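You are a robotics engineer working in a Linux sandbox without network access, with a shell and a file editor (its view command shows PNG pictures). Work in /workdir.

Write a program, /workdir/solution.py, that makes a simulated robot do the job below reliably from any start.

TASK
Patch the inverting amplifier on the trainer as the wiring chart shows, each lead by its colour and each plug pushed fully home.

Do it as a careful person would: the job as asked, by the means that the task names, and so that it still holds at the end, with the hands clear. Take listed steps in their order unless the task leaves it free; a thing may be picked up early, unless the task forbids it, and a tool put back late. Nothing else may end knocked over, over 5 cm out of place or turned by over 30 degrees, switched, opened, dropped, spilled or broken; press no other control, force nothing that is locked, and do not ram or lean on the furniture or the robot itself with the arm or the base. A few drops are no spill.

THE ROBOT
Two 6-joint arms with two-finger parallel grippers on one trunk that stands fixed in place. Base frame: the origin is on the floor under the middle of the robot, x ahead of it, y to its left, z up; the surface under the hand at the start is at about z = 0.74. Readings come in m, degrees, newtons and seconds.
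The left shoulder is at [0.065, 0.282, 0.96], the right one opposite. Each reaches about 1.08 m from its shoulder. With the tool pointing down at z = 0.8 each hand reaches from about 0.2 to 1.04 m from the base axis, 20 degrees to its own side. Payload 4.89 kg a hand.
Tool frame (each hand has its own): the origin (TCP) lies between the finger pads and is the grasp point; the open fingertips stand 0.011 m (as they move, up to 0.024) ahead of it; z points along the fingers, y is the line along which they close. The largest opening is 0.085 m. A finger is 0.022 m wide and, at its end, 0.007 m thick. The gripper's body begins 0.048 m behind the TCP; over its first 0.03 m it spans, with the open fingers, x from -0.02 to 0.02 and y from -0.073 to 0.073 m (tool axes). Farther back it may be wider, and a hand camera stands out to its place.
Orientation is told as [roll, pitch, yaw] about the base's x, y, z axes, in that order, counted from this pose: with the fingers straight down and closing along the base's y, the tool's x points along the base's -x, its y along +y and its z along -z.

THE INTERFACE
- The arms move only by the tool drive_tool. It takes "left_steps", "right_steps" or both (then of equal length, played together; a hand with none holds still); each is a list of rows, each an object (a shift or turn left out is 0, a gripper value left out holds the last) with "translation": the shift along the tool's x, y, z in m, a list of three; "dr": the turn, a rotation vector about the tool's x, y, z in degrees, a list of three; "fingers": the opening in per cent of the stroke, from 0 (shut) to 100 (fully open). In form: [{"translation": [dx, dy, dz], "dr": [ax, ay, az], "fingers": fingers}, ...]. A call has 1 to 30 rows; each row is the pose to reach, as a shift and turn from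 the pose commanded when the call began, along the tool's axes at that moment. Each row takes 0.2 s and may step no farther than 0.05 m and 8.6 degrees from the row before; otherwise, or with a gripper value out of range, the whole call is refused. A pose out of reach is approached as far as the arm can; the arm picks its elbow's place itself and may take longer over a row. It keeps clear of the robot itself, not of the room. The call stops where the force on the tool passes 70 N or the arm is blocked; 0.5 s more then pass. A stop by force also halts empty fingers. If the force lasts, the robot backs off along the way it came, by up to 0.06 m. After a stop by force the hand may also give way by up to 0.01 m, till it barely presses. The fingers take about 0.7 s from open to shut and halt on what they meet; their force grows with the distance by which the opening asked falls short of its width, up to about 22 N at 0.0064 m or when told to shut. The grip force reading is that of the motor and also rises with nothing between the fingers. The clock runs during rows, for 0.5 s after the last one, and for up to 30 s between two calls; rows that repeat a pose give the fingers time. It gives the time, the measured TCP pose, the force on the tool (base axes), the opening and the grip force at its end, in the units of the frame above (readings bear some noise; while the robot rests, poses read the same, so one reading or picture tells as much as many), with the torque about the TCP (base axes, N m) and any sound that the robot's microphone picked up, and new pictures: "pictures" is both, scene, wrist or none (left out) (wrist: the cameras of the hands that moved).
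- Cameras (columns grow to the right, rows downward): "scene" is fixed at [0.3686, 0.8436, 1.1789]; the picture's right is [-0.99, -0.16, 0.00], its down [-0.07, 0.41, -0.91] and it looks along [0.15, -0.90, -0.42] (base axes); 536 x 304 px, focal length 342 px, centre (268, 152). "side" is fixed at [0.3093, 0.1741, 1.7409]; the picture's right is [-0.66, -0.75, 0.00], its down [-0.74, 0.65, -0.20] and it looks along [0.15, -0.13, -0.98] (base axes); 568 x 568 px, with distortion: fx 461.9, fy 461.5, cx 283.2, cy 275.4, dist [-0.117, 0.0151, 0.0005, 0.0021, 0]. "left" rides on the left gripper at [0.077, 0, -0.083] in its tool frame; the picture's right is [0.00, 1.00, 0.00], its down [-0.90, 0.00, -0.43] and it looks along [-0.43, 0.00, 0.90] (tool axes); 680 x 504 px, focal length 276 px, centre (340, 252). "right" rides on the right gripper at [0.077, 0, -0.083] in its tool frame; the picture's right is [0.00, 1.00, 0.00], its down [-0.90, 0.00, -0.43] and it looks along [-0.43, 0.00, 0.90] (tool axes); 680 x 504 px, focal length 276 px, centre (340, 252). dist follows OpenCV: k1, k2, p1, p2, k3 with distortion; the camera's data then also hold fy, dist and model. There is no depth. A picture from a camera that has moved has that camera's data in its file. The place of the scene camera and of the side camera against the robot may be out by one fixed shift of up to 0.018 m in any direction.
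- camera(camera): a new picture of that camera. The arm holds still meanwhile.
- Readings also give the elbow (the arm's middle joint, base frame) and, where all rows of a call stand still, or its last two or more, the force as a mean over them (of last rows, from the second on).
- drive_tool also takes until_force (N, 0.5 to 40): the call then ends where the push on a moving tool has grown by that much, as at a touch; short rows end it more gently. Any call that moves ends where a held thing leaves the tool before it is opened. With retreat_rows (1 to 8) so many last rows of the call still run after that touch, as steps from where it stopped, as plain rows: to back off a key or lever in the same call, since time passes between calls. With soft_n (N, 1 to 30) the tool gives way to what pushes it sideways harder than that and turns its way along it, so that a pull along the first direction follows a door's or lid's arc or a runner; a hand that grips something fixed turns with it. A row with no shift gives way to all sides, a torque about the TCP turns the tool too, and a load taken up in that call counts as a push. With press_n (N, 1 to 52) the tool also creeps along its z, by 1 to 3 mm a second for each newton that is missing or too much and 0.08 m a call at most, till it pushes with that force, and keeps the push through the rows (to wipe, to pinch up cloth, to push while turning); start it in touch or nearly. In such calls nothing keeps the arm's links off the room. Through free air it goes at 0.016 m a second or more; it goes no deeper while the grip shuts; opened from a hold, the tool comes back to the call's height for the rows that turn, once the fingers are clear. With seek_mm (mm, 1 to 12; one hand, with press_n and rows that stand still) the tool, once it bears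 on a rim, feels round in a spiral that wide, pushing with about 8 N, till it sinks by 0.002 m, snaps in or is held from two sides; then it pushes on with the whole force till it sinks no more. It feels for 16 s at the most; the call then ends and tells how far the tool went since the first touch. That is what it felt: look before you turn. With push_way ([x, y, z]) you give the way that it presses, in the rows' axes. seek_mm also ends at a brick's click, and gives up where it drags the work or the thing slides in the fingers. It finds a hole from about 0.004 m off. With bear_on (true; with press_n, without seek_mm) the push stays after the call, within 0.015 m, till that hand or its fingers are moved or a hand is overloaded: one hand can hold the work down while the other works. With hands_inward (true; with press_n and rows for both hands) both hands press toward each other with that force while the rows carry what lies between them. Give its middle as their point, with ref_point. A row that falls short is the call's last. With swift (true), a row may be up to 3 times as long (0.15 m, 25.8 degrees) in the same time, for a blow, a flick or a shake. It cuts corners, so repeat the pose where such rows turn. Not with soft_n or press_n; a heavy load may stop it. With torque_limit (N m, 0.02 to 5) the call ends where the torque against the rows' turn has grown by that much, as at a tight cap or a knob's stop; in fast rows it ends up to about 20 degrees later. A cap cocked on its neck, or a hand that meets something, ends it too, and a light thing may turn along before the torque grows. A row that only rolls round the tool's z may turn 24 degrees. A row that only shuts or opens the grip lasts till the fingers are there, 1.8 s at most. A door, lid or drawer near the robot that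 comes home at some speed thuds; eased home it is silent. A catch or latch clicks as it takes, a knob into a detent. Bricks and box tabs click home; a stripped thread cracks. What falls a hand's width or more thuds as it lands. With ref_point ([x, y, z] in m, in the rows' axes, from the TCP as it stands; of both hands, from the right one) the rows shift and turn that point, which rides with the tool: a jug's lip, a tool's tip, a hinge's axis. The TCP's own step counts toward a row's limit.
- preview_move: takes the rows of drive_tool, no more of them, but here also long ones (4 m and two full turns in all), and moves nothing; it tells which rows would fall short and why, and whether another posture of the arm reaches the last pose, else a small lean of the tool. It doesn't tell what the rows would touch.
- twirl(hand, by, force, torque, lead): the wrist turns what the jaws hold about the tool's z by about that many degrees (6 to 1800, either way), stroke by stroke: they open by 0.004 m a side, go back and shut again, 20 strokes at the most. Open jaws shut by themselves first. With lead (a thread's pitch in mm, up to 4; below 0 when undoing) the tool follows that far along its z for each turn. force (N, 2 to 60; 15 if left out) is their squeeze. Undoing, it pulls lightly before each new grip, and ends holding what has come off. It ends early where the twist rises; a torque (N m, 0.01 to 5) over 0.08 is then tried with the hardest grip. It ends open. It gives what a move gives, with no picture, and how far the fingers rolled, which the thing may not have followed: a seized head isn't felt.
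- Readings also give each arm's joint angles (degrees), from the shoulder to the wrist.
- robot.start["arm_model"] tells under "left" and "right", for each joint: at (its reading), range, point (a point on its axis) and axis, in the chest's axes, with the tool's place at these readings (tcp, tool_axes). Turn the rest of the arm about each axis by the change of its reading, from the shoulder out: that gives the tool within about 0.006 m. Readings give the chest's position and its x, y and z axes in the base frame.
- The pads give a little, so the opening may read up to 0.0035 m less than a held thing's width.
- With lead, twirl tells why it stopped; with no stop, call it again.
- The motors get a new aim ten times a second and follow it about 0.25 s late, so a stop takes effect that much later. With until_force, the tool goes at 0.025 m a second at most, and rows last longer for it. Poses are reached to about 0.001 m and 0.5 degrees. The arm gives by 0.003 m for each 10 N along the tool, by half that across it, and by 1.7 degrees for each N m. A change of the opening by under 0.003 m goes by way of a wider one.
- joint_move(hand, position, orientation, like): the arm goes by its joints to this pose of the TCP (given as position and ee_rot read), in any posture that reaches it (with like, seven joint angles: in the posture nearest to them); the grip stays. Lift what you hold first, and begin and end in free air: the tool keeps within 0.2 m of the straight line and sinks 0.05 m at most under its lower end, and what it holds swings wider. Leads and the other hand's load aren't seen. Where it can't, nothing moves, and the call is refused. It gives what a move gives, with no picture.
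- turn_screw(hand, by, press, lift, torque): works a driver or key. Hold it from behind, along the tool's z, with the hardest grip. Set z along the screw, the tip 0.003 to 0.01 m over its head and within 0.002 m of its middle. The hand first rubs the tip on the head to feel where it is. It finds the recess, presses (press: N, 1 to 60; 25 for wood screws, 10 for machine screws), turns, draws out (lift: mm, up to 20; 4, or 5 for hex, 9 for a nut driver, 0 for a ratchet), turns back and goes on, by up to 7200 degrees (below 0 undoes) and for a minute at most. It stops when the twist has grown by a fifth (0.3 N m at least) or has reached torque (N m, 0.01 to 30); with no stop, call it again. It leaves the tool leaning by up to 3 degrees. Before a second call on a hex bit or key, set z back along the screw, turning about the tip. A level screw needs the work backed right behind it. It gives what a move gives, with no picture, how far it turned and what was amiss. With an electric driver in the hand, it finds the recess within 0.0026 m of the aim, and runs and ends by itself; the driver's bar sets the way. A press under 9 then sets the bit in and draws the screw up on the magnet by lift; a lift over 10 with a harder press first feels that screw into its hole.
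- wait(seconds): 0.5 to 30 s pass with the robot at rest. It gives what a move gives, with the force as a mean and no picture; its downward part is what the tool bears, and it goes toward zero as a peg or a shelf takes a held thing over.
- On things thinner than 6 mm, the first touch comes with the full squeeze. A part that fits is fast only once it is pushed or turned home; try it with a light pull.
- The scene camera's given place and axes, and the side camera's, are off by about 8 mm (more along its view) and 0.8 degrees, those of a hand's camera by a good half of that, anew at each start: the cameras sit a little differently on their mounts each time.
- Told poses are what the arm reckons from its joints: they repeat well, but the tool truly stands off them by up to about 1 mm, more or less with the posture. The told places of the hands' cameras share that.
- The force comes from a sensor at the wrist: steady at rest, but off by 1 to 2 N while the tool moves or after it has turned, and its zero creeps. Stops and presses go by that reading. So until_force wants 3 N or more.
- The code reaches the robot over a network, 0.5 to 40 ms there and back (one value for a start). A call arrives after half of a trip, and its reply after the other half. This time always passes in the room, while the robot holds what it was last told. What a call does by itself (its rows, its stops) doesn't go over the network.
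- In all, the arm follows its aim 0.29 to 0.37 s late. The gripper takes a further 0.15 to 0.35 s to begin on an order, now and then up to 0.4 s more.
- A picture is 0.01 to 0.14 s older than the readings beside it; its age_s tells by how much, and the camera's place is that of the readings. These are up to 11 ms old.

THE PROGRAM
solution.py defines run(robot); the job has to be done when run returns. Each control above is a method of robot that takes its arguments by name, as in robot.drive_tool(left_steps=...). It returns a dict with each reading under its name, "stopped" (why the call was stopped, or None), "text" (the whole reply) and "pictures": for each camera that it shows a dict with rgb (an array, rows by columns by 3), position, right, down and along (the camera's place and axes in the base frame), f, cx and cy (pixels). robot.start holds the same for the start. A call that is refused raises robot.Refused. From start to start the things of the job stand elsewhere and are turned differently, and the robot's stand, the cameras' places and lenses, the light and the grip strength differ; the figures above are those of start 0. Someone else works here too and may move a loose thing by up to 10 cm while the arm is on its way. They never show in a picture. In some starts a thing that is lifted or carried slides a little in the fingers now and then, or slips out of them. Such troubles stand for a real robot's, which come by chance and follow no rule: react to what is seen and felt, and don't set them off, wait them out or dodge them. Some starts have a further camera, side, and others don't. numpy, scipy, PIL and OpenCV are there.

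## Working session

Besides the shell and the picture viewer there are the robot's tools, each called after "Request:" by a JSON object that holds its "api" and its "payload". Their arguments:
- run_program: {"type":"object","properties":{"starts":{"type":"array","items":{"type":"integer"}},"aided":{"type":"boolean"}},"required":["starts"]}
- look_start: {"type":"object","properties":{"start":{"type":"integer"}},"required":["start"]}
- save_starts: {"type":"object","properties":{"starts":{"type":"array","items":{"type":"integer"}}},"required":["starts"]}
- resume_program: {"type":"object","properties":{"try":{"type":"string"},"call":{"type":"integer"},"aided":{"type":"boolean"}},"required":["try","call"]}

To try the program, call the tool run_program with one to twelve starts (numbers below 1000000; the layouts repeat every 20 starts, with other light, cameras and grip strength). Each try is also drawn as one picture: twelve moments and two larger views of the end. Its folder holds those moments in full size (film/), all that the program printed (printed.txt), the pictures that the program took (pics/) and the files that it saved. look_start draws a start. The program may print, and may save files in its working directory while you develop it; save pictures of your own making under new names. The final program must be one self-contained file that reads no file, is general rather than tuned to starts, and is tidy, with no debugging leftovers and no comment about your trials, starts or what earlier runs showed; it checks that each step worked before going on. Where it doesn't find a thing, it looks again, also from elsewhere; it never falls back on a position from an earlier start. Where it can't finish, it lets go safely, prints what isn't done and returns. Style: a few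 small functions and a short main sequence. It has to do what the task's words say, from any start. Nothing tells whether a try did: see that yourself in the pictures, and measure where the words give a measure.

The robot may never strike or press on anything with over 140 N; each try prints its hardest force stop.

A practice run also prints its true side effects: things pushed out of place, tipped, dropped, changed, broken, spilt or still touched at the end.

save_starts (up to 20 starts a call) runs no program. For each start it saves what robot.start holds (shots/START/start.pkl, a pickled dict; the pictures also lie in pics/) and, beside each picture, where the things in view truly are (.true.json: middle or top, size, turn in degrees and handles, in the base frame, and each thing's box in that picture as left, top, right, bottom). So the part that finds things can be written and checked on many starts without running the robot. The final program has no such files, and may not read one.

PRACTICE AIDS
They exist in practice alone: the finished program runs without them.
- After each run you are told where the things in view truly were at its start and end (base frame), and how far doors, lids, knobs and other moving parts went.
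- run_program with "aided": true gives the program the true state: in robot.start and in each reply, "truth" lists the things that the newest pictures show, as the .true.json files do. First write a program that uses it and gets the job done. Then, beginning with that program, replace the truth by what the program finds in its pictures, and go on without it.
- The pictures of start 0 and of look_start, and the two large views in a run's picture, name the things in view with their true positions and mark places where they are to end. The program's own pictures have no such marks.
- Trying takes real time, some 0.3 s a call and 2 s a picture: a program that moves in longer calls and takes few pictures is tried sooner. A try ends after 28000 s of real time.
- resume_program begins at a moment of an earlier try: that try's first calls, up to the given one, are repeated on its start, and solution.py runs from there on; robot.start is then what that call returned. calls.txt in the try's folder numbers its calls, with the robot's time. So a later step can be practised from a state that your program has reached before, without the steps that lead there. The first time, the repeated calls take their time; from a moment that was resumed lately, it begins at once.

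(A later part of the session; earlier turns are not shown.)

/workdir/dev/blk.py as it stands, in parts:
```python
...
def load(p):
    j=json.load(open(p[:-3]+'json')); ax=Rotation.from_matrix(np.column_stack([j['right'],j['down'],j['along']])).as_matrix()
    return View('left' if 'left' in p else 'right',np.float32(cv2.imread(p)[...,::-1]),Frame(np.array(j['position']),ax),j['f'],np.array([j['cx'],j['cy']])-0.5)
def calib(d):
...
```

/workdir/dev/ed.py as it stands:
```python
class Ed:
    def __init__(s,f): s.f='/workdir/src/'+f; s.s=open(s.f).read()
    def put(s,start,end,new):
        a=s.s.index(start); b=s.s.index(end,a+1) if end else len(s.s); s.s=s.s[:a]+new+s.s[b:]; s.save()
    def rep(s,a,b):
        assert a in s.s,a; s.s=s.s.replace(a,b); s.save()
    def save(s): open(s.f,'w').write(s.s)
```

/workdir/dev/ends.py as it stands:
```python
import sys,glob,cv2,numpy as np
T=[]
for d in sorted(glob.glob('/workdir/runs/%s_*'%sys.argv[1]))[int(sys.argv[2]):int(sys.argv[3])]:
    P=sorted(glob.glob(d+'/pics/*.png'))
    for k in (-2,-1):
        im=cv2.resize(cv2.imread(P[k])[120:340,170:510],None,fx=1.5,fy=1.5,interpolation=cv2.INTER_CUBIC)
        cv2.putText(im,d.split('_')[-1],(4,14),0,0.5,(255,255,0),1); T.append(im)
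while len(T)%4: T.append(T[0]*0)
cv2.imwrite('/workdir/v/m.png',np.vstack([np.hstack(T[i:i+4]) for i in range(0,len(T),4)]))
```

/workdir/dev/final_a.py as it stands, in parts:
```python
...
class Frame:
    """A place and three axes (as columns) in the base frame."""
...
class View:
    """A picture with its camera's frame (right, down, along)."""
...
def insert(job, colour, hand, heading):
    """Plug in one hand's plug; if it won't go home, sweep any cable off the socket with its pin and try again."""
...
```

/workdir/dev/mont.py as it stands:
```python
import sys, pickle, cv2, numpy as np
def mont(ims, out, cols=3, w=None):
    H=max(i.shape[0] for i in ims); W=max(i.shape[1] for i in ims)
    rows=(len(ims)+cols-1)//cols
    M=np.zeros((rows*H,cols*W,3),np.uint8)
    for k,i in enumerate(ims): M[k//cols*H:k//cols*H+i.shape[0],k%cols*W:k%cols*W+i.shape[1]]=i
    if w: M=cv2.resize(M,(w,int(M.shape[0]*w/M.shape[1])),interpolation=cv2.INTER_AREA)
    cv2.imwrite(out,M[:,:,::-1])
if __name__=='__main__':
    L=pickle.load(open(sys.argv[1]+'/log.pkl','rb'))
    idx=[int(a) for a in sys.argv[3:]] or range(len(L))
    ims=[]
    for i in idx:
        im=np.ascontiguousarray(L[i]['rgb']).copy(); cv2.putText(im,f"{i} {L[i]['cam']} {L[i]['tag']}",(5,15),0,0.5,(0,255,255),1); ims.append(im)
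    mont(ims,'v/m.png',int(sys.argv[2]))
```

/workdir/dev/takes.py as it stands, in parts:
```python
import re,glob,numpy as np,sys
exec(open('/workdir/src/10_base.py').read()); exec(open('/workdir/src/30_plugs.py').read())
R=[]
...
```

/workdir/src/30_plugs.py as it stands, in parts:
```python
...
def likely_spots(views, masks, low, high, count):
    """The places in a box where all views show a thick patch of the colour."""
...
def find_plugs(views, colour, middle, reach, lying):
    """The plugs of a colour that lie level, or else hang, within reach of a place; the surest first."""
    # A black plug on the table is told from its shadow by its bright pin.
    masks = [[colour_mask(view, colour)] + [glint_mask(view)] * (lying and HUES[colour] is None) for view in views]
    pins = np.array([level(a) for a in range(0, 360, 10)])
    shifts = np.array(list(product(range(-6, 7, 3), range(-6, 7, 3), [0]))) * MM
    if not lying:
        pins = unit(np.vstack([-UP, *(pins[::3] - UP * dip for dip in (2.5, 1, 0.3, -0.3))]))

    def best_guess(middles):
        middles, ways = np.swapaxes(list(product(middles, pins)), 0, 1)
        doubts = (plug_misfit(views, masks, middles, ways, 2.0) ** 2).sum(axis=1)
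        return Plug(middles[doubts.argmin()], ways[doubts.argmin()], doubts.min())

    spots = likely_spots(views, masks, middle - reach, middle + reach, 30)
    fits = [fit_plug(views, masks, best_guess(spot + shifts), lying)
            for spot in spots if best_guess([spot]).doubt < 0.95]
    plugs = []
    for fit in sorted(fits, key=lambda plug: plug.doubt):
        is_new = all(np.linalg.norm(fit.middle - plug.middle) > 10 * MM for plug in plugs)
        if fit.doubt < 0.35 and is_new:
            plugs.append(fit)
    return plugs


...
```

View /workdir/v/m.png

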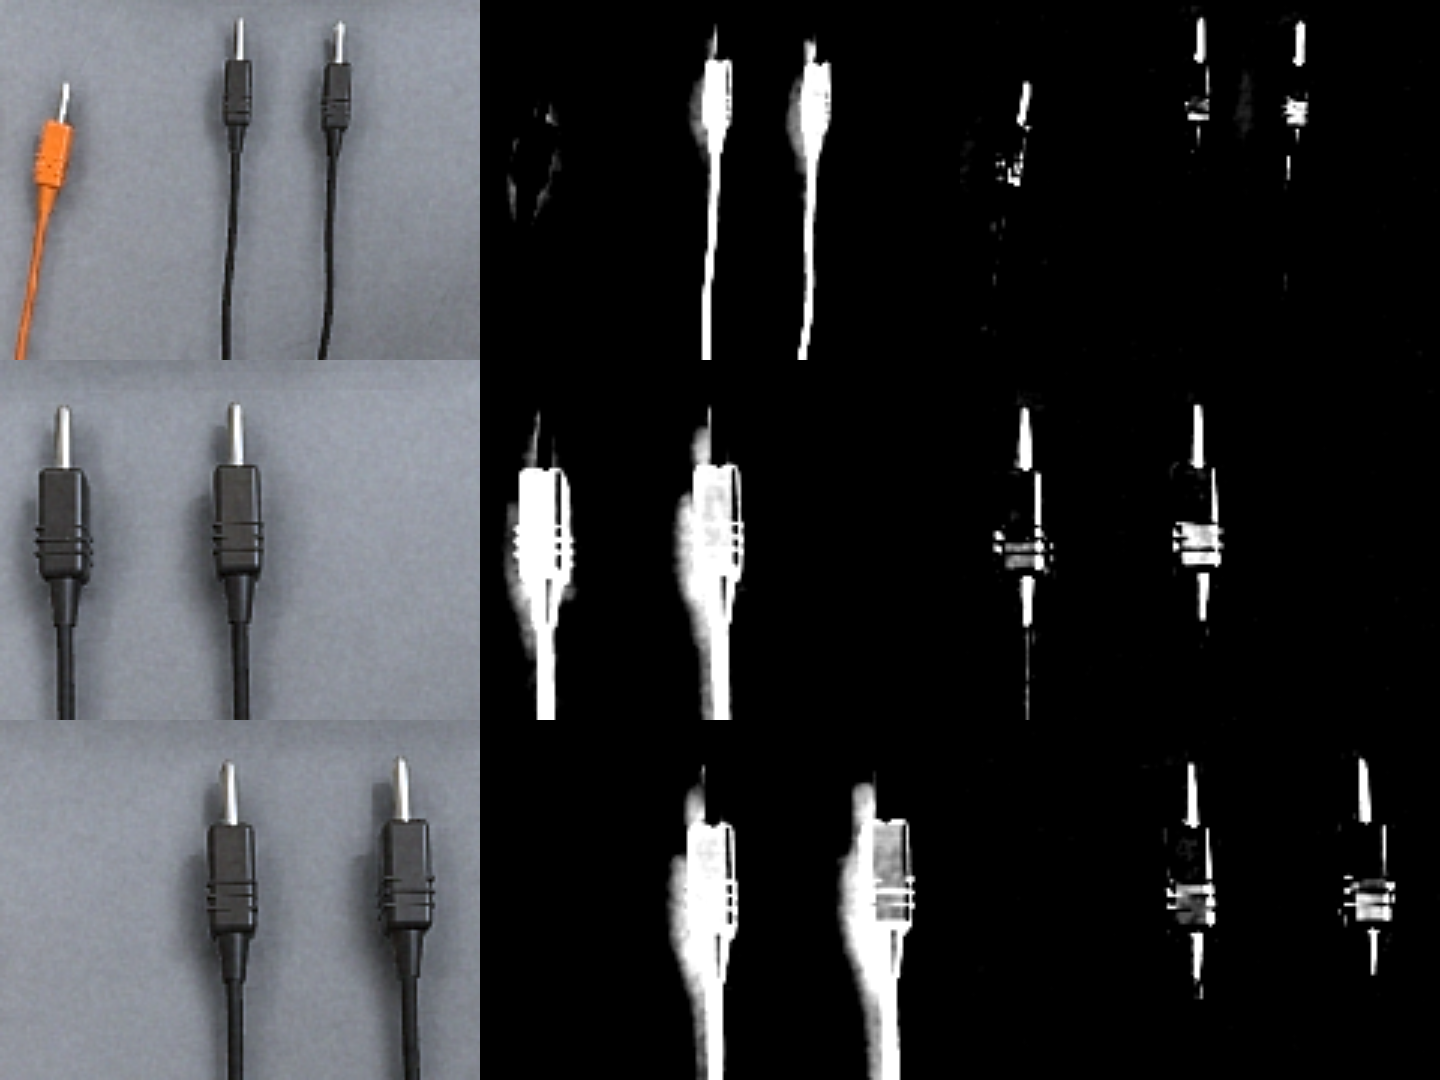

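```bash
cd /workdir && python - <<'EOF'
import sys; sys.path.insert(0,'dev')
from ed import Ed
e=Ed('30_plugs.py')
e.rep("spots = likely_spots(views, masks, middle - reach, middle + reach, 30)","spots = [middle, *likely_spots(views, masks, middle - reach, middle + reach, 30)]")
e.rep("fit.doubt < 0.35 and is_new","fit.doubt < 0.42 and is_new")
EOF
cat dev/tools.py | head -20; cat > dev/cu.py <<'EOF'
import re,pickle
from blk import *
n=0;same=0
for d in sorted(glob.glob('/workdir/runs/019_*')+glob.glob('/workdir/runs/02[01]_*')+glob.glob('/workdir/runs/030_*')):
    L=open(d+'/log.txt').read(); V,_=pickle.load(open(d+'/views.pkl','rb'))
    P=sorted([p for p in glob.glob(d+'/pics/*.png') if not p.split('/')[-1].startswith('000_')],key=lambda p:int(p.split('/')[-1].split('_')[0]))
    for m in re.finditer(r'> find_plugs \[\[V(\d+)\], (\w+), \[(.*?)\], \[0.008.*\n.*< find_plugs (.*) cpu',L):
        i=int(m.group(1))
        if i>=len(P): continue
        v=V[i]; view=View(v['hand'],np.float32(cv2.imread(P[i])[...,::-1]/v['white']),Frame(v['at'],v['axes']),v['f'],v['c'])
        new=find_plugs([view],m.group(2),np.array(m.group(3).split(),float),np.array([0.008,0.008,0]),True)
        o=re.search(r'P\(\[(.*?)\]',m.group(4)); n+=1
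        if o and new and np.linalg.norm(np.array(o.group(1).split(),float)-new[0].middle)<0.0007: same+=1
        else: print(d[-12:],i,m.group(2),m.group(3),m.group(4),[(p.middle,p.pin,round(p.doubt,2)) for p in new])
print(n,same)
face,get=calib('/workdir/runs/032_start103'); print(find_plugs([get('198_left')],'black',np.array([0.4635,0.3558,0.745]),np.array([0.008,0.008,0]),True))
EOF
cd dev && python cu.py
```

```text
import pickle,glob,sys,os,cv2,numpy as np
sys.path.insert(0,'/workdir/dev')
from mont import mont
np.set_printoptions(precision=4,suppress=True,linewidth=200)
exec(''.join(open(f).read() for f in sorted(glob.glob('/workdir/src/*.py'))))
class Run:
    def __init__(s,d):
        s.d=d if os.path.exists(d) else '/workdir/runs/'+d
        s.V,s.notes=pickle.load(open(s.d+'/views.pkl','rb'))
        s.files=sorted([f for f in glob.glob(s.d+'/pics/*.png') if not os.path.basename(f).startswith('000_')],key=lambda f:int(os.path.basename(f).split('_')[0]))
    def view(s,i,wb=False):
        v=s.V[i]
        f=f'{s.d}/own/{i%len(s.V)}.png'
        if not os.path.exists(f): f=s.files[i]
        w=View(v['hand'],cv2.imread(f)[:,:,::-1].astype('f4'),Frame(v['at'],v['axes']),v['f'],v['c']); w.n=i
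        w.white=v.get("white"); w.raw=w.rgb; w.rgb=np.float32(w.rgb/w.white) if w.white is not None and wb else w.rgb; w.tool=Frame(*v['poses'][v['hand']]); w.opening=v['width'][v['hand']]
        return w
    def im(s,i):
        im=np.ascontiguousarray(s.view(i).rgb.astype('u1')); cv2.putText(im,f"{i} {s.V[i]['hand']} {s.V[i]['tag'][-60:]}",(5,15),0,0.5,(0,255,255),1); return im
if __name__=='__main__':
/019_start30 44 black 0.4991 0.3852 0.7459 [P([0.4989 0.386  0.7459] [ 0.337 -0.942  0.   ] d0.26)] [(array([0.4992, 0.3851, 0.7459]), array([ 0.34  , -0.9404,  0.    ]), np.float64(0.24))]
s/021_start0 109 black 0.6069 0.3468 0.7451 [] []
/021_start17 124 black 0.502  0.3293 0.746  [] []
s/021_start4 30 red 0.5297 0.2546 0.7956 [P([0.528  0.2562 0.7956] [-0.866  0.5    0.   ] d0.08)] [(array([0.5273, 0.2566, 0.7956]), array([-0.8657,  0.5006,  0.    ]), np.float64(0.08))]
s/021_start5 23 red  0.6175 -0.2697  0.7452 [P([ 0.6191 -0.2696  0.7452] [-0.957  0.29   0.   ] d0.13)] [(array([ 0.6183, -0.2694,  0.7452]), array([-0.9571,  0.2897,  0.    ]), np.float64(0.12))]
s/021_start5 196 orange 0.9124 0.6522 0.745  [] []
s/021_start5 447 orange 0.9198 0.6529 0.745  [] []
s/030_start2 230 orange 0.5114 0.2126 0.7461 [P([0.5077 0.2124 0.7461] [0.396 0.918 0.   ] d0.15)] [(array([0.5089, 0.215 , 0.7461]), array([0.4053, 0.9142, 0.    ]), np.float64(0.15))]
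s/030_start2 233 orange 0.509  0.2148 0.7461 [P([0.5058 0.2133 0.7461] [0.356 0.934 0.   ] d0.16)] [(array([0.5061, 0.212 , 0.7461]), array([0.3605, 0.9328, 0.    ]), np.float64(0.16))]
s/030_start2 240 orange 0.8669 0.6658 0.7461 [] []
s/030_start2 247 orange 0.8094 0.657  0.7461 [] []
s/030_start9 94 black 0.5542 0.3555 0.7455 [P([0.5537 0.3559 0.7455] [-0.018 -1.     0.   ] d0.25)] [(array([0.5546, 0.3558, 0.7455]), array([-0.0847, -0.9964,  0.    ]), np.float64(0.2))]
300 288
[Plug(middle=array([0.4642, 0.3559, 0.745 ]), pin=array([-0.1139, -0.9935,  0.    ]), doubt=np.float64(0.2306866530285084))]
```

```bash
cd /workdir && ./final.sh; cp solution.py dev/final_b.py; diff dev/final_a.py dev/final_b.py
```

```text
undefined {'trouble', 'refusal'} 1287 lines
577c577
<     spots = likely_spots(views, masks, middle - reach, middle + reach, 30)
---
>     spots = [middle, *likely_spots(views, masks, middle - reach, middle + reach, 30)]
583c583
<         if fit.doubt < 0.35 and is_new:
---
>         if fit.doubt < 0.42 and is_new:
```

Request:
{"api": "run_program", "payload": {"starts": [110,111,112,113,114,115,116,117,118,119]}}

```text
start 110: the program ran to its end; ended at 899 s after 411 calls; force stops 0; side effects: none; picture: runs/034_start110/film.png
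truly, at the start (base frame, m): red patch lead middle [0.59, -0.222, 0.742]; red patch plug middle [0.542, -0.131, 0.745], turned 110.0 degrees; red patch plug middle [0.581, -0.12, 0.745], turned 109.0 degrees; blue patch lead middle [0.399, 0.478, 0.742]; blue patch plug middle [0.386, 0.376, 0.745], turned 104.0 degrees; blue patch plug middle [0.426, 0.378, 0.745], turned 89.0 degrees; black patch lead middle [0.482, 0.483, 0.742]; black patch plug middle [0.5, 0.382, 0.745], turned 101.0 degrees; black patch plug middle [0.537, 0.397, 0.745], turned 119.0 degrees; yellow patch lead middle [0.339, 0.496, 0.742]; yellow patch plug middle [0.3, 0.401, 0.745], turned 88.0 degrees; yellow patch plug middle [0.339, 0.393, 0.745], turned 73.0 degrees; green patch lead middle [0.46, -0.2, 0.742]; green patch plug middle [0.441, -0.099, 0.745], turned 80.0 degrees; green patch plug middle [0.481, -0.1, 0.745], turned 97.0 degrees; orange patch lead middle [0.629, 0.516, 0.742]
truly, at the end (base frame, m): red patch lead middle [0.593, 0.212, 0.82]; red patch plug middle [0.541, 0.146, 0.8], turned 58.0 degrees; red patch plug middle [0.543, 0.271, 0.8], turned -60.0 degrees; blue patch lead middle [0.565, 0.196, 0.832]; blue patch plug middle [0.498, 0.271, 0.8], turned 138.0 degrees; blue patch plug middle [0.541, 0.101, 0.8], turned -106.0 degrees; black patch lead middle [0.531, 0.266, 0.84]; black patch plug middle [0.453, 0.272, 0.8], turned -170.0 degrees; black patch plug middle [0.517, 0.191, 0.8], turned -62.0 degrees; yellow patch lead middle [0.439, 0.207, 0.854]; yellow patch plug middle [0.391, 0.273, 0.8], turned 99.0 degrees; yellow patch plug middle [0.389, 0.173, 0.8], turned 170.0 degrees; green patch lead middle [0.47, 0.12, 0.845]; green patch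 plug middle [0.389, 0.123, 0.8], turned 1.0 degrees; green patch plug middle [0.467, 0.192, 0.8], turned -79.0 degrees; orange patch lead middle [0.459, 0.073, 0.844]

start 111: the program ran to its end; ended at 1062 s after 472 calls; force stops 0; side effects: none; picture: runs/034_start111/film.png
truly, at the start (base frame, m): red patch lead middle [0.665, -0.37, 0.744]; red patch plug middle [0.657, -0.268, 0.745], turned -167.0 degrees; red patch plug middle [0.697, -0.272, 0.745], turned 158.0 degrees; blue patch lead middle [0.524, 0.314, 0.744]; blue patch plug middle [0.516, 0.214, 0.745], turned 179.0 degrees; blue patch plug middle [0.556, 0.214, 0.745], turned 137.0 degrees; black patch lead middle [0.603, 0.312, 0.743]; black patch plug middle [0.592, 0.209, 0.745], turned 95.0 degrees; black patch plug middle [0.631, 0.214, 0.745], turned -94.0 degrees; yellow patch lead middle [0.464, 0.34, 0.743]; yellow patch plug middle [0.403, 0.253, 0.745], turned 89.0 degrees; yellow patch plug middle [0.438, 0.244, 0.745], turned -136.0 degrees; green patch lead middle [0.617, -0.379, 0.742]; green patch plug middle [0.55, -0.302, 0.745], turned 112.0 degrees; green patch plug middle [0.585, -0.282, 0.745], turned 134.0 degrees; orange patch lead middle [0.644, 0.313, 0.743]
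truly, at the end (base frame, m): red patch lead middle [0.709, 0.054, 0.811]; red patch plug middle [0.666, -0.015, 0.8], turned 62.0 degrees; red patch plug middle [0.662, 0.11, 0.8], turned -57.0 degrees; blue patch lead middle [0.687, 0.036, 0.831]; blue patch plug middle [0.617, 0.109, 0.8], turned 137.0 degrees; blue patch plug middle [0.668, -0.06, 0.8], turned -103.0 degrees; black patch lead middle [0.655, 0.095, 0.833]; black patch plug middle [0.572, 0.107, 0.8], turned 162.0 degrees; black patch plug middle [0.64, 0.029, 0.8], turned -59.0 degrees; yellow patch lead middle [0.551, 0.036, 0.825]; yellow patch plug middle [0.51, 0.105, 0.8], turned -57.0 degrees; yellow patch plug middle [0.513, 0.005, 0.8], turned -98.0 degrees; green patch lead middle [0.596, -0.044, 0.841]; green patch plug middle [0.515, -0.045, 0.8], turned 5.0 degrees; green patch plug middle [0.59, 0.028, 0.8], turned -75.0 degrees; orange patch lead middle [0.502, -0.045, 0.814]

start 112: the program ran to its end; ended at 892 s after 414 calls; force stops 0; side effects: none; picture: runs/034_start112/film.png
truly, at the start (base frame, m): red patch lead middle [0.55, -0.203, 0.742]; red patch plug middle [0.591, -0.109, 0.745], turned 58.0 degrees; red patch plug middle [0.624, -0.132, 0.745], turned 57.0 degrees; blue patch lead middle [0.451, 0.518, 0.743]; blue patch plug middle [0.451, 0.417, 0.745], turned -63.0 degrees; blue patch plug middle [0.491, 0.421, 0.745], turned 84.0 degrees; black patch lead middle [0.587, 0.481, 0.742]; black patch plug middle [0.544, 0.387, 0.745], turned 67.0 degrees; black patch plug middle [0.583, 0.378, 0.745], turned 108.0 degrees; yellow patch lead middle [0.394, 0.496, 0.744]; yellow patch plug middle [0.356, 0.397, 0.745], turned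 50.0 degrees; yellow patch plug middle [0.395, 0.397, 0.745], turned -7.0 degrees; green patch lead middle [0.472, -0.174, 0.742]; green patch plug middle [0.482, -0.071, 0.745], turned 64.0 degrees; green patch plug middle [0.52, -0.083, 0.745], turned 81.0 degrees; orange patch lead middle [0.654, 0.512, 0.742]
truly, at the end (base frame, m): red patch lead middle [0.659, 0.214, 0.819]; red patch plug middle [0.604, 0.15, 0.8], turned 55.0 degrees; red patch plug middle [0.612, 0.275, 0.8], turned -64.0 degrees; blue patch lead middle [0.63, 0.199, 0.83]; blue patch plug middle [0.567, 0.278, 0.8], turned 131.0 degrees; blue patch plug middle [0.601, 0.105, 0.8], turned -110.0 degrees; black patch lead middle [0.602, 0.265, 0.839]; black patch plug middle [0.522, 0.281, 0.8], turned 156.0 degrees; black patch plug middle [0.582, 0.197, 0.8], turned -65.0 degrees; yellow patch lead middle [0.506, 0.228, 0.828]; yellow patch plug middle [0.46, 0.285, 0.8], turned 25.0 degrees; yellow patch plug middle [0.454, 0.185, 0.8], turned -104.0 degrees; green patch lead middle [0.532, 0.128, 0.844]; green patch plug middle [0.451, 0.135, 0.8], turned -2.0 degrees; green patch plug middle [0.532, 0.2, 0.8], turned -81.0 degrees; orange patch lead middle [0.517, 0.08, 0.843]

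start 113: the program ran to its end; ended at 903 s after 429 calls; force stops 0; side effects: none; picture: runs/034_start113/film.png
truly, at the start (base frame, m): red patch lead middle [0.584, -0.336, 0.742]; red patch plug middle [0.535, -0.246, 0.745], turned 111.0 degrees; red patch plug middle [0.573, -0.234, 0.745], turned 110.0 degrees; blue patch lead middle [0.402, 0.341, 0.744]; blue patch plug middle [0.401, 0.232, 0.745], turned 13.0 degrees; blue patch plug middle [0.437, 0.252, 0.745], turned 29.0 degrees; black patch lead middle [0.472, 0.326, 0.742]; black patch plug middle [0.495, 0.225, 0.745], turned 119.0 degrees; black patch plug middle [0.531, 0.242, 0.745], turned 133.0 degrees; yellow patch lead middle [0.366, 0.37, 0.742]; yellow patch plug middle [0.314, 0.281, 0.745], turned 72.0 degrees; yellow patch plug middle [0.352, 0.268, 0.745], turned 101.0 degrees; green patch lead middle [0.447, -0.37, 0.742]; green patch plug middle [0.452, -0.267, 0.745], turned 67.0 degrees; green patch plug middle [0.491, -0.277, 0.745], turned 83.0 degrees; orange patch lead middle [0.642, 0.342, 0.742]
truly, at the end (base frame, m): red patch lead middle [0.541, 0.064, 0.816]; red patch plug middle [0.497, -0.006, 0.8], turned 63.0 degrees; red patch plug middle [0.488, 0.119, 0.8], turned -55.0 degrees; blue patch lead middle [0.516, 0.046, 0.83]; blue patch plug middle [0.443, 0.116, 0.8], turned 140.0 degrees; blue patch plug middle [0.5, -0.051, 0.8], turned -101.0 degrees; black patch lead middle [0.479, 0.108, 0.838]; black patch plug middle [0.398, 0.113, 0.8], turned 164.0 degrees; black patch plug middle [0.469, 0.037, 0.8], turned -57.0 degrees; yellow patch lead middle [0.386, 0.046, 0.862]; yellow patch plug middle [0.337, 0.108, 0.8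], turned 94.0 degrees; yellow patch plug middle [0.343, 0.009, 0.8], turned 174.0 degrees; green patch lead middle [0.428, -0.037, 0.844]; green patch plug middle [0.347, -0.041, 0.8], turned 6.0 degrees; green patch plug middle [0.419, 0.034, 0.8], turned -73.0 degrees; orange patch lead middle [0.42, -0.087, 0.843]

start 114: the program ran to its end; ended at 1023 s after 471 calls; force stops 0; side effects: none; picture: runs/034_start114/film.png
truly, at the start (base frame, m): red patch lead middle [0.565, -0.249, 0.742]; red patch plug middle [0.556, -0.147, 0.745], turned 88.0 degrees; red patch plug middle [0.596, -0.151, 0.745], turned 86.0 degrees; blue patch lead middle [0.383, 0.451, 0.742]; blue patch plug middle [0.369, 0.349, 0.745], turned 103.0 degrees; blue patch plug middle [0.408, 0.351, 0.745], turned 88.0 degrees; black patch lead middle [0.455, 0.426, 0.742]; black patch plug middle [0.452, 0.323, 0.745], turned 89.0 degrees; black patch plug middle [0.491, 0.33, 0.745], turned 107.0 degrees; yellow patch lead middle [0.253, 0.447, 0.742]; yellow patch plug middle [0.239, 0.345, 0.745], turned 103.0 degrees; yellow patch plug middle [0.279, 0.348, 0.745], turned 87.0 degrees; green patch lead middle [0.368, -0.254, 0.742]; green patch plug middle [0.387, -0.153, 0.745], turned 59.0 degrees; green patch plug middle [0.424, -0.168, 0.745], turned 75.0 degrees; orange patch lead middle [0.543, 0.426, 0.742]
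truly, at the end (base frame, m): red patch lead middle [0.493, 0.147, 0.821]; red patch plug middle [0.445, 0.078, 0.8], turned 61.0 degrees; red patch plug middle [0.441, 0.203, 0.8], turned -58.0 degrees; blue patch lead middle [0.464, 0.126, 0.833]; blue patch plug middle [0.396, 0.201, 0.8], turned 107.0 degrees; blue patch plug middle [0.446, 0.033, 0.8], turned -103.0 degrees; black patch lead middle [0.427, 0.199, 0.84]; black patch plug middle [0.351, 0.2, 0.8], turned -159.0 degrees; black patch plug middle [0.418, 0.122, 0.8], turned -59.0 degrees; yellow patch lead middle [0.236, 0.152, 0.83]; yellow patch plug middle [0.292, 0.098, 0.8], turned -9.0 degrees; yellow patch plug middle [0.289, 0.198, 0.8], turned 72.0 degrees; green patch lead middle [0.371, 0.044, 0.836]; green patch plug middle [0.294, 0.048, 0.8], turned -6.0 degrees; green patch plug middle [0.368, 0.12, 0.8], turned -76.0 degrees; orange patch lead middle [0.365, 0.0, 0.836]

start 115: the program ran to its end; ended at 894 s after 405 calls; force stops 0; side effects: none; picture: runs/034_start115/film.png
truly, at the start (base frame, m): red patch lead middle [0.68, -0.188, 0.742]; red patch plug middle [0.686, -0.085, 0.745], turned 78.0 degrees; red patch plug middle [0.725, -0.096, 0.745], turned 80.0 degrees; blue patch lead middle [0.578, 0.527, 0.742]; blue patch plug middle [0.567, 0.425, 0.745], turned 105.0 degrees; blue patch plug middle [0.607, 0.429, 0.745], turned 90.0 degrees; black patch lead middle [0.655, 0.494, 0.742]; black patch plug middle [0.652, 0.391, 0.745], turned 89.0 degrees; black patch plug middle [0.692, 0.398, 0.745], turned 108.0 degrees; yellow patch lead middle [0.436, 0.477, 0.742]; yellow patch plug middle [0.446, 0.374, 0.745], turned 117.0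 degrees; yellow patch plug middle [0.484, 0.386, 0.745], turned 103.0 degrees; green patch lead middle [0.622, -0.19, 0.743]; green patch plug middle [0.589, -0.093, 0.745], turned 23.0 degrees; green patch plug middle [0.628, -0.086, 0.745], turned 22.0 degrees; orange patch lead middle [0.789, 0.486, 0.742]
truly, at the end (base frame, m): red patch lead middle [0.741, 0.194, 0.816]; red patch plug middle [0.684, 0.133, 0.8], turned 53.0 degrees; red patch plug middle [0.699, 0.258, 0.8], turned -67.0 degrees; blue patch lead middle [0.712, 0.181, 0.83]; blue patch plug middle [0.655, 0.263, 0.8], turned 129.0 degrees; blue patch plug middle [0.679, 0.089, 0.8], turned -112.0 degrees; black patch lead middle [0.688, 0.249, 0.838]; black patch plug middle [0.61, 0.268, 0.8], turned 154.0 degrees; black patch plug middle [0.665, 0.181, 0.8], turned -68.0 degrees; yellow patch lead middle [0.594, 0.208, 0.844]; yellow patch plug middle [0.548, 0.276, 0.8], turned 113.0 degrees; yellow patch plug middle [0.536, 0.177, 0.8], turned 163.0 degrees; green patch lead middle [0.61, 0.116, 0.845]; green patch plug middle [0.53, 0.127, 0.8], turned -4.0 degrees; green patch plug middle [0.615, 0.187, 0.8], turned -86.0 degrees; orange patch lead middle [0.594, 0.069, 0.844]

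start 116: the program ran to its end; ended at 901 s after 432 calls; force stops 0; side effects: none; picture: runs/034_start116/film.png
truly, at the start (base frame, m): red patch lead middle [0.507, -0.283, 0.742]; red patch plug middle [0.525, -0.181, 0.745], turned 68.0 degrees; red patch plug middle [0.562, -0.196, 0.745], turned 72.0 degrees; blue patch lead middle [0.431, 0.427, 0.742]; blue patch plug middle [0.395, 0.331, 0.745], turned 90.0 degrees; blue patch plug middle [0.434, 0.324, 0.745], turned 76.0 degrees; black patch lead middle [0.539, 0.449, 0.742]; black patch plug middle [0.48, 0.365, 0.745], turned 56.0 degrees; black patch plug middle [0.516, 0.349, 0.745], turned 74.0 degrees; yellow patch lead middle [0.337, 0.469, 0.742]; yellow patch plug middle [0.301, 0.373, 0.745], turned 90.0 degrees; yellow patch plug middle [0.34, 0.366, 0.745], turned 74.0 degrees; green patch lead middle [0.458, -0.243, 0.743]; green patch plug middle [0.449, -0.145, 0.745], turned -117.0 degrees; green patch plug middle [0.485, -0.14, 0.745], turned 105.0 degrees; orange patch lead middle [0.625, 0.426, 0.742]
truly, at the end (base frame, m): red patch lead middle [0.573, 0.146, 0.819]; red patch plug middle [0.514, 0.087, 0.8], turned 52.0 degrees; red patch plug middle [0.531, 0.211, 0.8], turned -67.0 degrees; blue patch lead middle [0.543, 0.133, 0.831]; blue patch plug middle [0.486, 0.217, 0.8], turned 127.0 degrees; blue patch plug middle [0.508, 0.042, 0.8], turned -113.0 degrees; black patch lead middle [0.518, 0.208, 0.84]; black patch plug middle [0.442, 0.223, 0.8], turned -178.0 degrees; black patch plug middle [0.496, 0.135, 0.8], turned -69.0 degrees; yellow patch lead middle [0.423, 0.161, 0.849]; yellow patch plug middle [0.38, 0.231, 0.8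], turned 103.0 degrees; yellow patch plug middle [0.367, 0.132, 0.8], turned 173.0 degrees; green patch lead middle [0.436, 0.065, 0.842]; green patch plug middle [0.36, 0.082, 0.8], turned -15.0 degrees; green patch plug middle [0.446, 0.141, 0.8], turned -85.0 degrees; orange patch lead middle [0.422, 0.022, 0.843]

start 117: the program ran to its end; ended at 947 s after 428 calls; force stops 0; side effects: none; picture: runs/034_start117/film.png
truly, at the start (base frame, m): red patch lead middle [0.534, -0.327, 0.742]; red patch plug middle [0.537, -0.224, 0.745], turned 81.0 degrees; red patch plug middle [0.576, -0.233, 0.745], turned 80.0 degrees; blue patch lead middle [0.438, 0.377, 0.742]; blue patch plug middle [0.42, 0.276, 0.745], turned 101.0 degrees; blue patch plug middle [0.46, 0.276, 0.745], turned 86.0 degrees; black patch lead middle [0.529, 0.409, 0.742]; black patch plug middle [0.493, 0.312, 0.745], turned 70.0 degrees; black patch plug middle [0.532, 0.305, 0.745], turned 89.0 degrees; yellow patch lead middle [0.368, 0.412, 0.742]; yellow patch plug middle [0.345, 0.311, 0.745], turned 97.0 degrees; yellow patch plug middle [0.385, 0.31, 0.745], turned 82.0 degrees; green patch lead middle [0.45, -0.309, 0.742]; green patch plug middle [0.436, -0.207, 0.745], turned 78.0 degrees; green patch plug middle [0.476, -0.209, 0.745], turned 94.0 degrees; orange patch lead middle [0.651, 0.392, 0.742]
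truly, at the end (base frame, m): red patch lead middle [0.568, 0.094, 0.819]; red patch plug middle [0.51, 0.034, 0.8], turned 53.0 degrees; red patch plug middle [0.526, 0.158, 0.8], turned -66.0 degrees; blue patch lead middle [0.539, 0.081, 0.832]; blue patch plug middle [0.481, 0.163, 0.8], turned 129.0 degrees; blue patch plug middle [0.505, -0.011, 0.8], turned -111.0 degrees; black patch lead middle [0.515, 0.149, 0.839]; black patch plug middle [0.437, 0.169, 0.8], turned 154.0 degrees; black patch plug middle [0.491, 0.082, 0.8], turned -67.0 degrees; yellow patch lead middle [0.419, 0.108, 0.85]; yellow patch plug middle [0.375, 0.177, 0.8], turned 103.0 degrees; yellow patch plug middle [0.363, 0.078, 0.8], turned 173.0 degrees; green patch lead middle [0.437, 0.016, 0.84]; green patch plug middle [0.356, 0.028, 0.8], turned -4.0 degrees; green patch plug middle [0.442, 0.088, 0.8], turned -85.0 degrees; orange patch lead middle [0.42, -0.03, 0.836]

start 118: the program ran to its end; ended at 893 s after 410 calls; force stops 0; side effects: none; picture: runs/034_start118/film.png
truly, at the start (base frame, m): red patch lead middle [0.671, -0.241, 0.742]; red patch plug middle [0.62, -0.152, 0.745], turned 112.0 degrees; red patch plug middle [0.658, -0.139, 0.745], turned 110.0 degrees; blue patch lead middle [0.507, 0.513, 0.742]; blue patch plug middle [0.484, 0.413, 0.745], turned 98.0 degrees; blue patch plug middle [0.524, 0.412, 0.745], turned 83.0 degrees; black patch lead middle [0.583, 0.521, 0.742]; black patch plug middle [0.57, 0.419, 0.745], turned 84.0 degrees; black patch plug middle [0.61, 0.422, 0.745], turned 102.0 degrees; yellow patch lead middle [0.441, 0.478, 0.742]; yellow patch plug middle [0.409, 0.38, 0.745], turned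 92.0 degrees; yellow patch plug middle [0.448, 0.375, 0.745], turned 76.0 degrees; green patch lead middle [0.545, -0.213, 0.742]; green patch plug middle [0.529, -0.111, 0.745], turned 79.0 degrees; green patch plug middle [0.569, -0.113, 0.745], turned 95.0 degrees; orange patch lead middle [0.806, 0.464, 0.742]
truly, at the end (base frame, m): red patch lead middle [0.703, 0.193, 0.819]; red patch plug middle [0.654, 0.125, 0.8], turned 61.0 degrees; red patch plug middle [0.652, 0.25, 0.8], turned -59.0 degrees; blue patch lead middle [0.676, 0.176, 0.83]; blue patch plug middle [0.607, 0.249, 0.8], turned 137.0 degrees; blue patch plug middle [0.655, 0.08, 0.8], turned -103.0 degrees; black patch lead middle [0.643, 0.239, 0.839]; black patch plug middle [0.562, 0.248, 0.8], turned 161.0 degrees; black patch plug middle [0.629, 0.169, 0.8], turned -60.0 degrees; yellow patch lead middle [0.555, 0.186, 0.844]; yellow patch plug middle [0.5, 0.247, 0.8], turned 121.0 degrees; yellow patch plug middle [0.502, 0.147, 0.8], turned 172.0 degrees; green patch lead middle [0.584, 0.097, 0.845]; green patch plug middle [0.503, 0.097, 0.8], turned 2.0 degrees; green patch plug middle [0.579, 0.168, 0.8], turned -77.0 degrees; orange patch lead middle [0.574, 0.048, 0.844]

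start 119: the program ran to its end; ended at 991 s after 454 calls; force stops 0; side effects: none; picture: runs/034_start119/film.png
truly, at the start (base frame, m): red patch lead middle [0.5, -0.375, 0.742]; red patch plug middle [0.512, -0.272, 0.745], turned 76.0 degrees; red patch plug middle [0.55, -0.285, 0.745], turned 74.0 degrees; blue patch lead middle [0.382, 0.367, 0.742]; blue patch plug middle [0.354, 0.268, 0.745], turned 95.0 degrees; blue patch plug middle [0.394, 0.265, 0.745], turned 80.0 degrees; black patch lead middle [0.443, 0.285, 0.742]; black patch plug middle [0.398, 0.193, 0.745], turned 64.0 degrees; black patch plug middle [0.436, 0.182, 0.745], turned 83.0 degrees; yellow patch lead middle [0.213, 0.297, 0.741]; yellow patch plug middle [0.254, 0.203, 0.745], turned -131.0 degrees; yellow patch plug middle [0.287, 0.225, 0.745], turned -160.0 degrees; green patch lead middle [0.379, -0.383, 0.742]; green patch plug middle [0.397, -0.282, 0.745], turned 60.0 degrees; green patch plug middle [0.434, -0.296, 0.745], turned 76.0 degrees; orange patch lead middle [0.657, 0.298, 0.742]
truly, at the end (base frame, m): red patch lead middle [0.532, 0.037, 0.819]; red patch plug middle [0.483, -0.031, 0.8], turned 59.0 degrees; red patch plug middle [0.482, 0.094, 0.8], turned -60.0 degrees; blue patch lead middle [0.505, 0.019, 0.831]; blue patch plug middle [0.437, 0.094, 0.8], turned 135.0 degrees; blue patch plug middle [0.483, -0.076, 0.8], turned -105.0 degrees; black patch lead middle [0.472, 0.083, 0.839]; black patch plug middle [0.392, 0.093, 0.8], turned 160.0 degrees; black patch plug middle [0.457, 0.014, 0.8], turned -61.0 degrees; yellow patch lead middle [0.367, 0.016, 0.825]; yellow patch plug middle [0.33, 0.093, 0.8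], turned 10.0 degrees; yellow patch plug middle [0.331, -0.007, 0.8], turned 170.0 degrees; green patch lead middle [0.408, -0.063, 0.839]; green patch plug middle [0.331, -0.057, 0.8], turned -8.0 degrees; green patch plug middle [0.407, 0.014, 0.8], turned -77.0 degrees; orange patch lead middle [0.401, -0.106, 0.841]
```

```bash
cd /workdir; cat runs/034_*/printed.txt; python dev/depth.py 034; cp v/m.png v/depth034.png; python dev/ends.py 034 0 10
```

```text
start110 {'D': 12.25, 'OUT': 10.25, 'C': 12.0, 'IN- 2': 10.0, 'B': 8.75, 'A': 11.75, 'V+': 9.25, 'V-': 10.0}
start111 {'D': 12.75, 'OUT': 11.5, 'C': 11.25, 'IN- 2': 9.25, 'B': 8.75, 'A': 11.0, 'V+': 10.25, 'V-': 9.25}
start112 {'D': 12.25, 'OUT': 10.5, 'C': 11.25, 'IN- 2': 10.0, 'B': 9.5, 'A': 10.25, 'V+': 8.5, 'V-': 9.5}
start113 {'D': 12.75, 'OUT': 10.25, 'C': 11.5, 'IN- 2': 9.5, 'B': 10.25, 'A': 11.0, 'V+': 9.5, 'V-': 9.5}
start114 {'D': 11.75, 'OUT': 9.75, 'C': 12.75, 'IN- 2': 9.75, 'B': 9.0, 'A': 10.25, 'V+': 9.75, 'V-': 12.25}
start115 {'D': 11.75, 'OUT': 10.0, 'C': 10.5, 'IN- 2': 10.0, 'B': 8.5, 'A': 11.0, 'V+': 8.0, 'V-': 8.75}
start116 {'D': 12.5, 'OUT': 10.0, 'C': 11.5, 'IN- 2': 9.75, 'B': 8.25, 'A': 11.0, 'V+': 10.0, 'V-': 9.75}
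start117 {'D': 12.25, 'OUT': 12.0, 'C': 10.75, 'IN- 2': 9.75, 'B': 9.0, 'A': 10.25, 'V+': 8.5, 'V-': 8.75}
start118 {'D': 12.75, 'OUT': 10.5, 'C': 11.5, 'IN- 2': 10.75, 'B': 9.0, 'A': 11.0, 'V+': 8.75, 'V-': 9.5}
start119 {'D': 12.5, 'OUT': 8.75, 'C': 10.75, 'IN- 2': 10.0, 'B': 8.75, 'A': 10.25, 'V+': 9.25, 'V-': 10.5}
```

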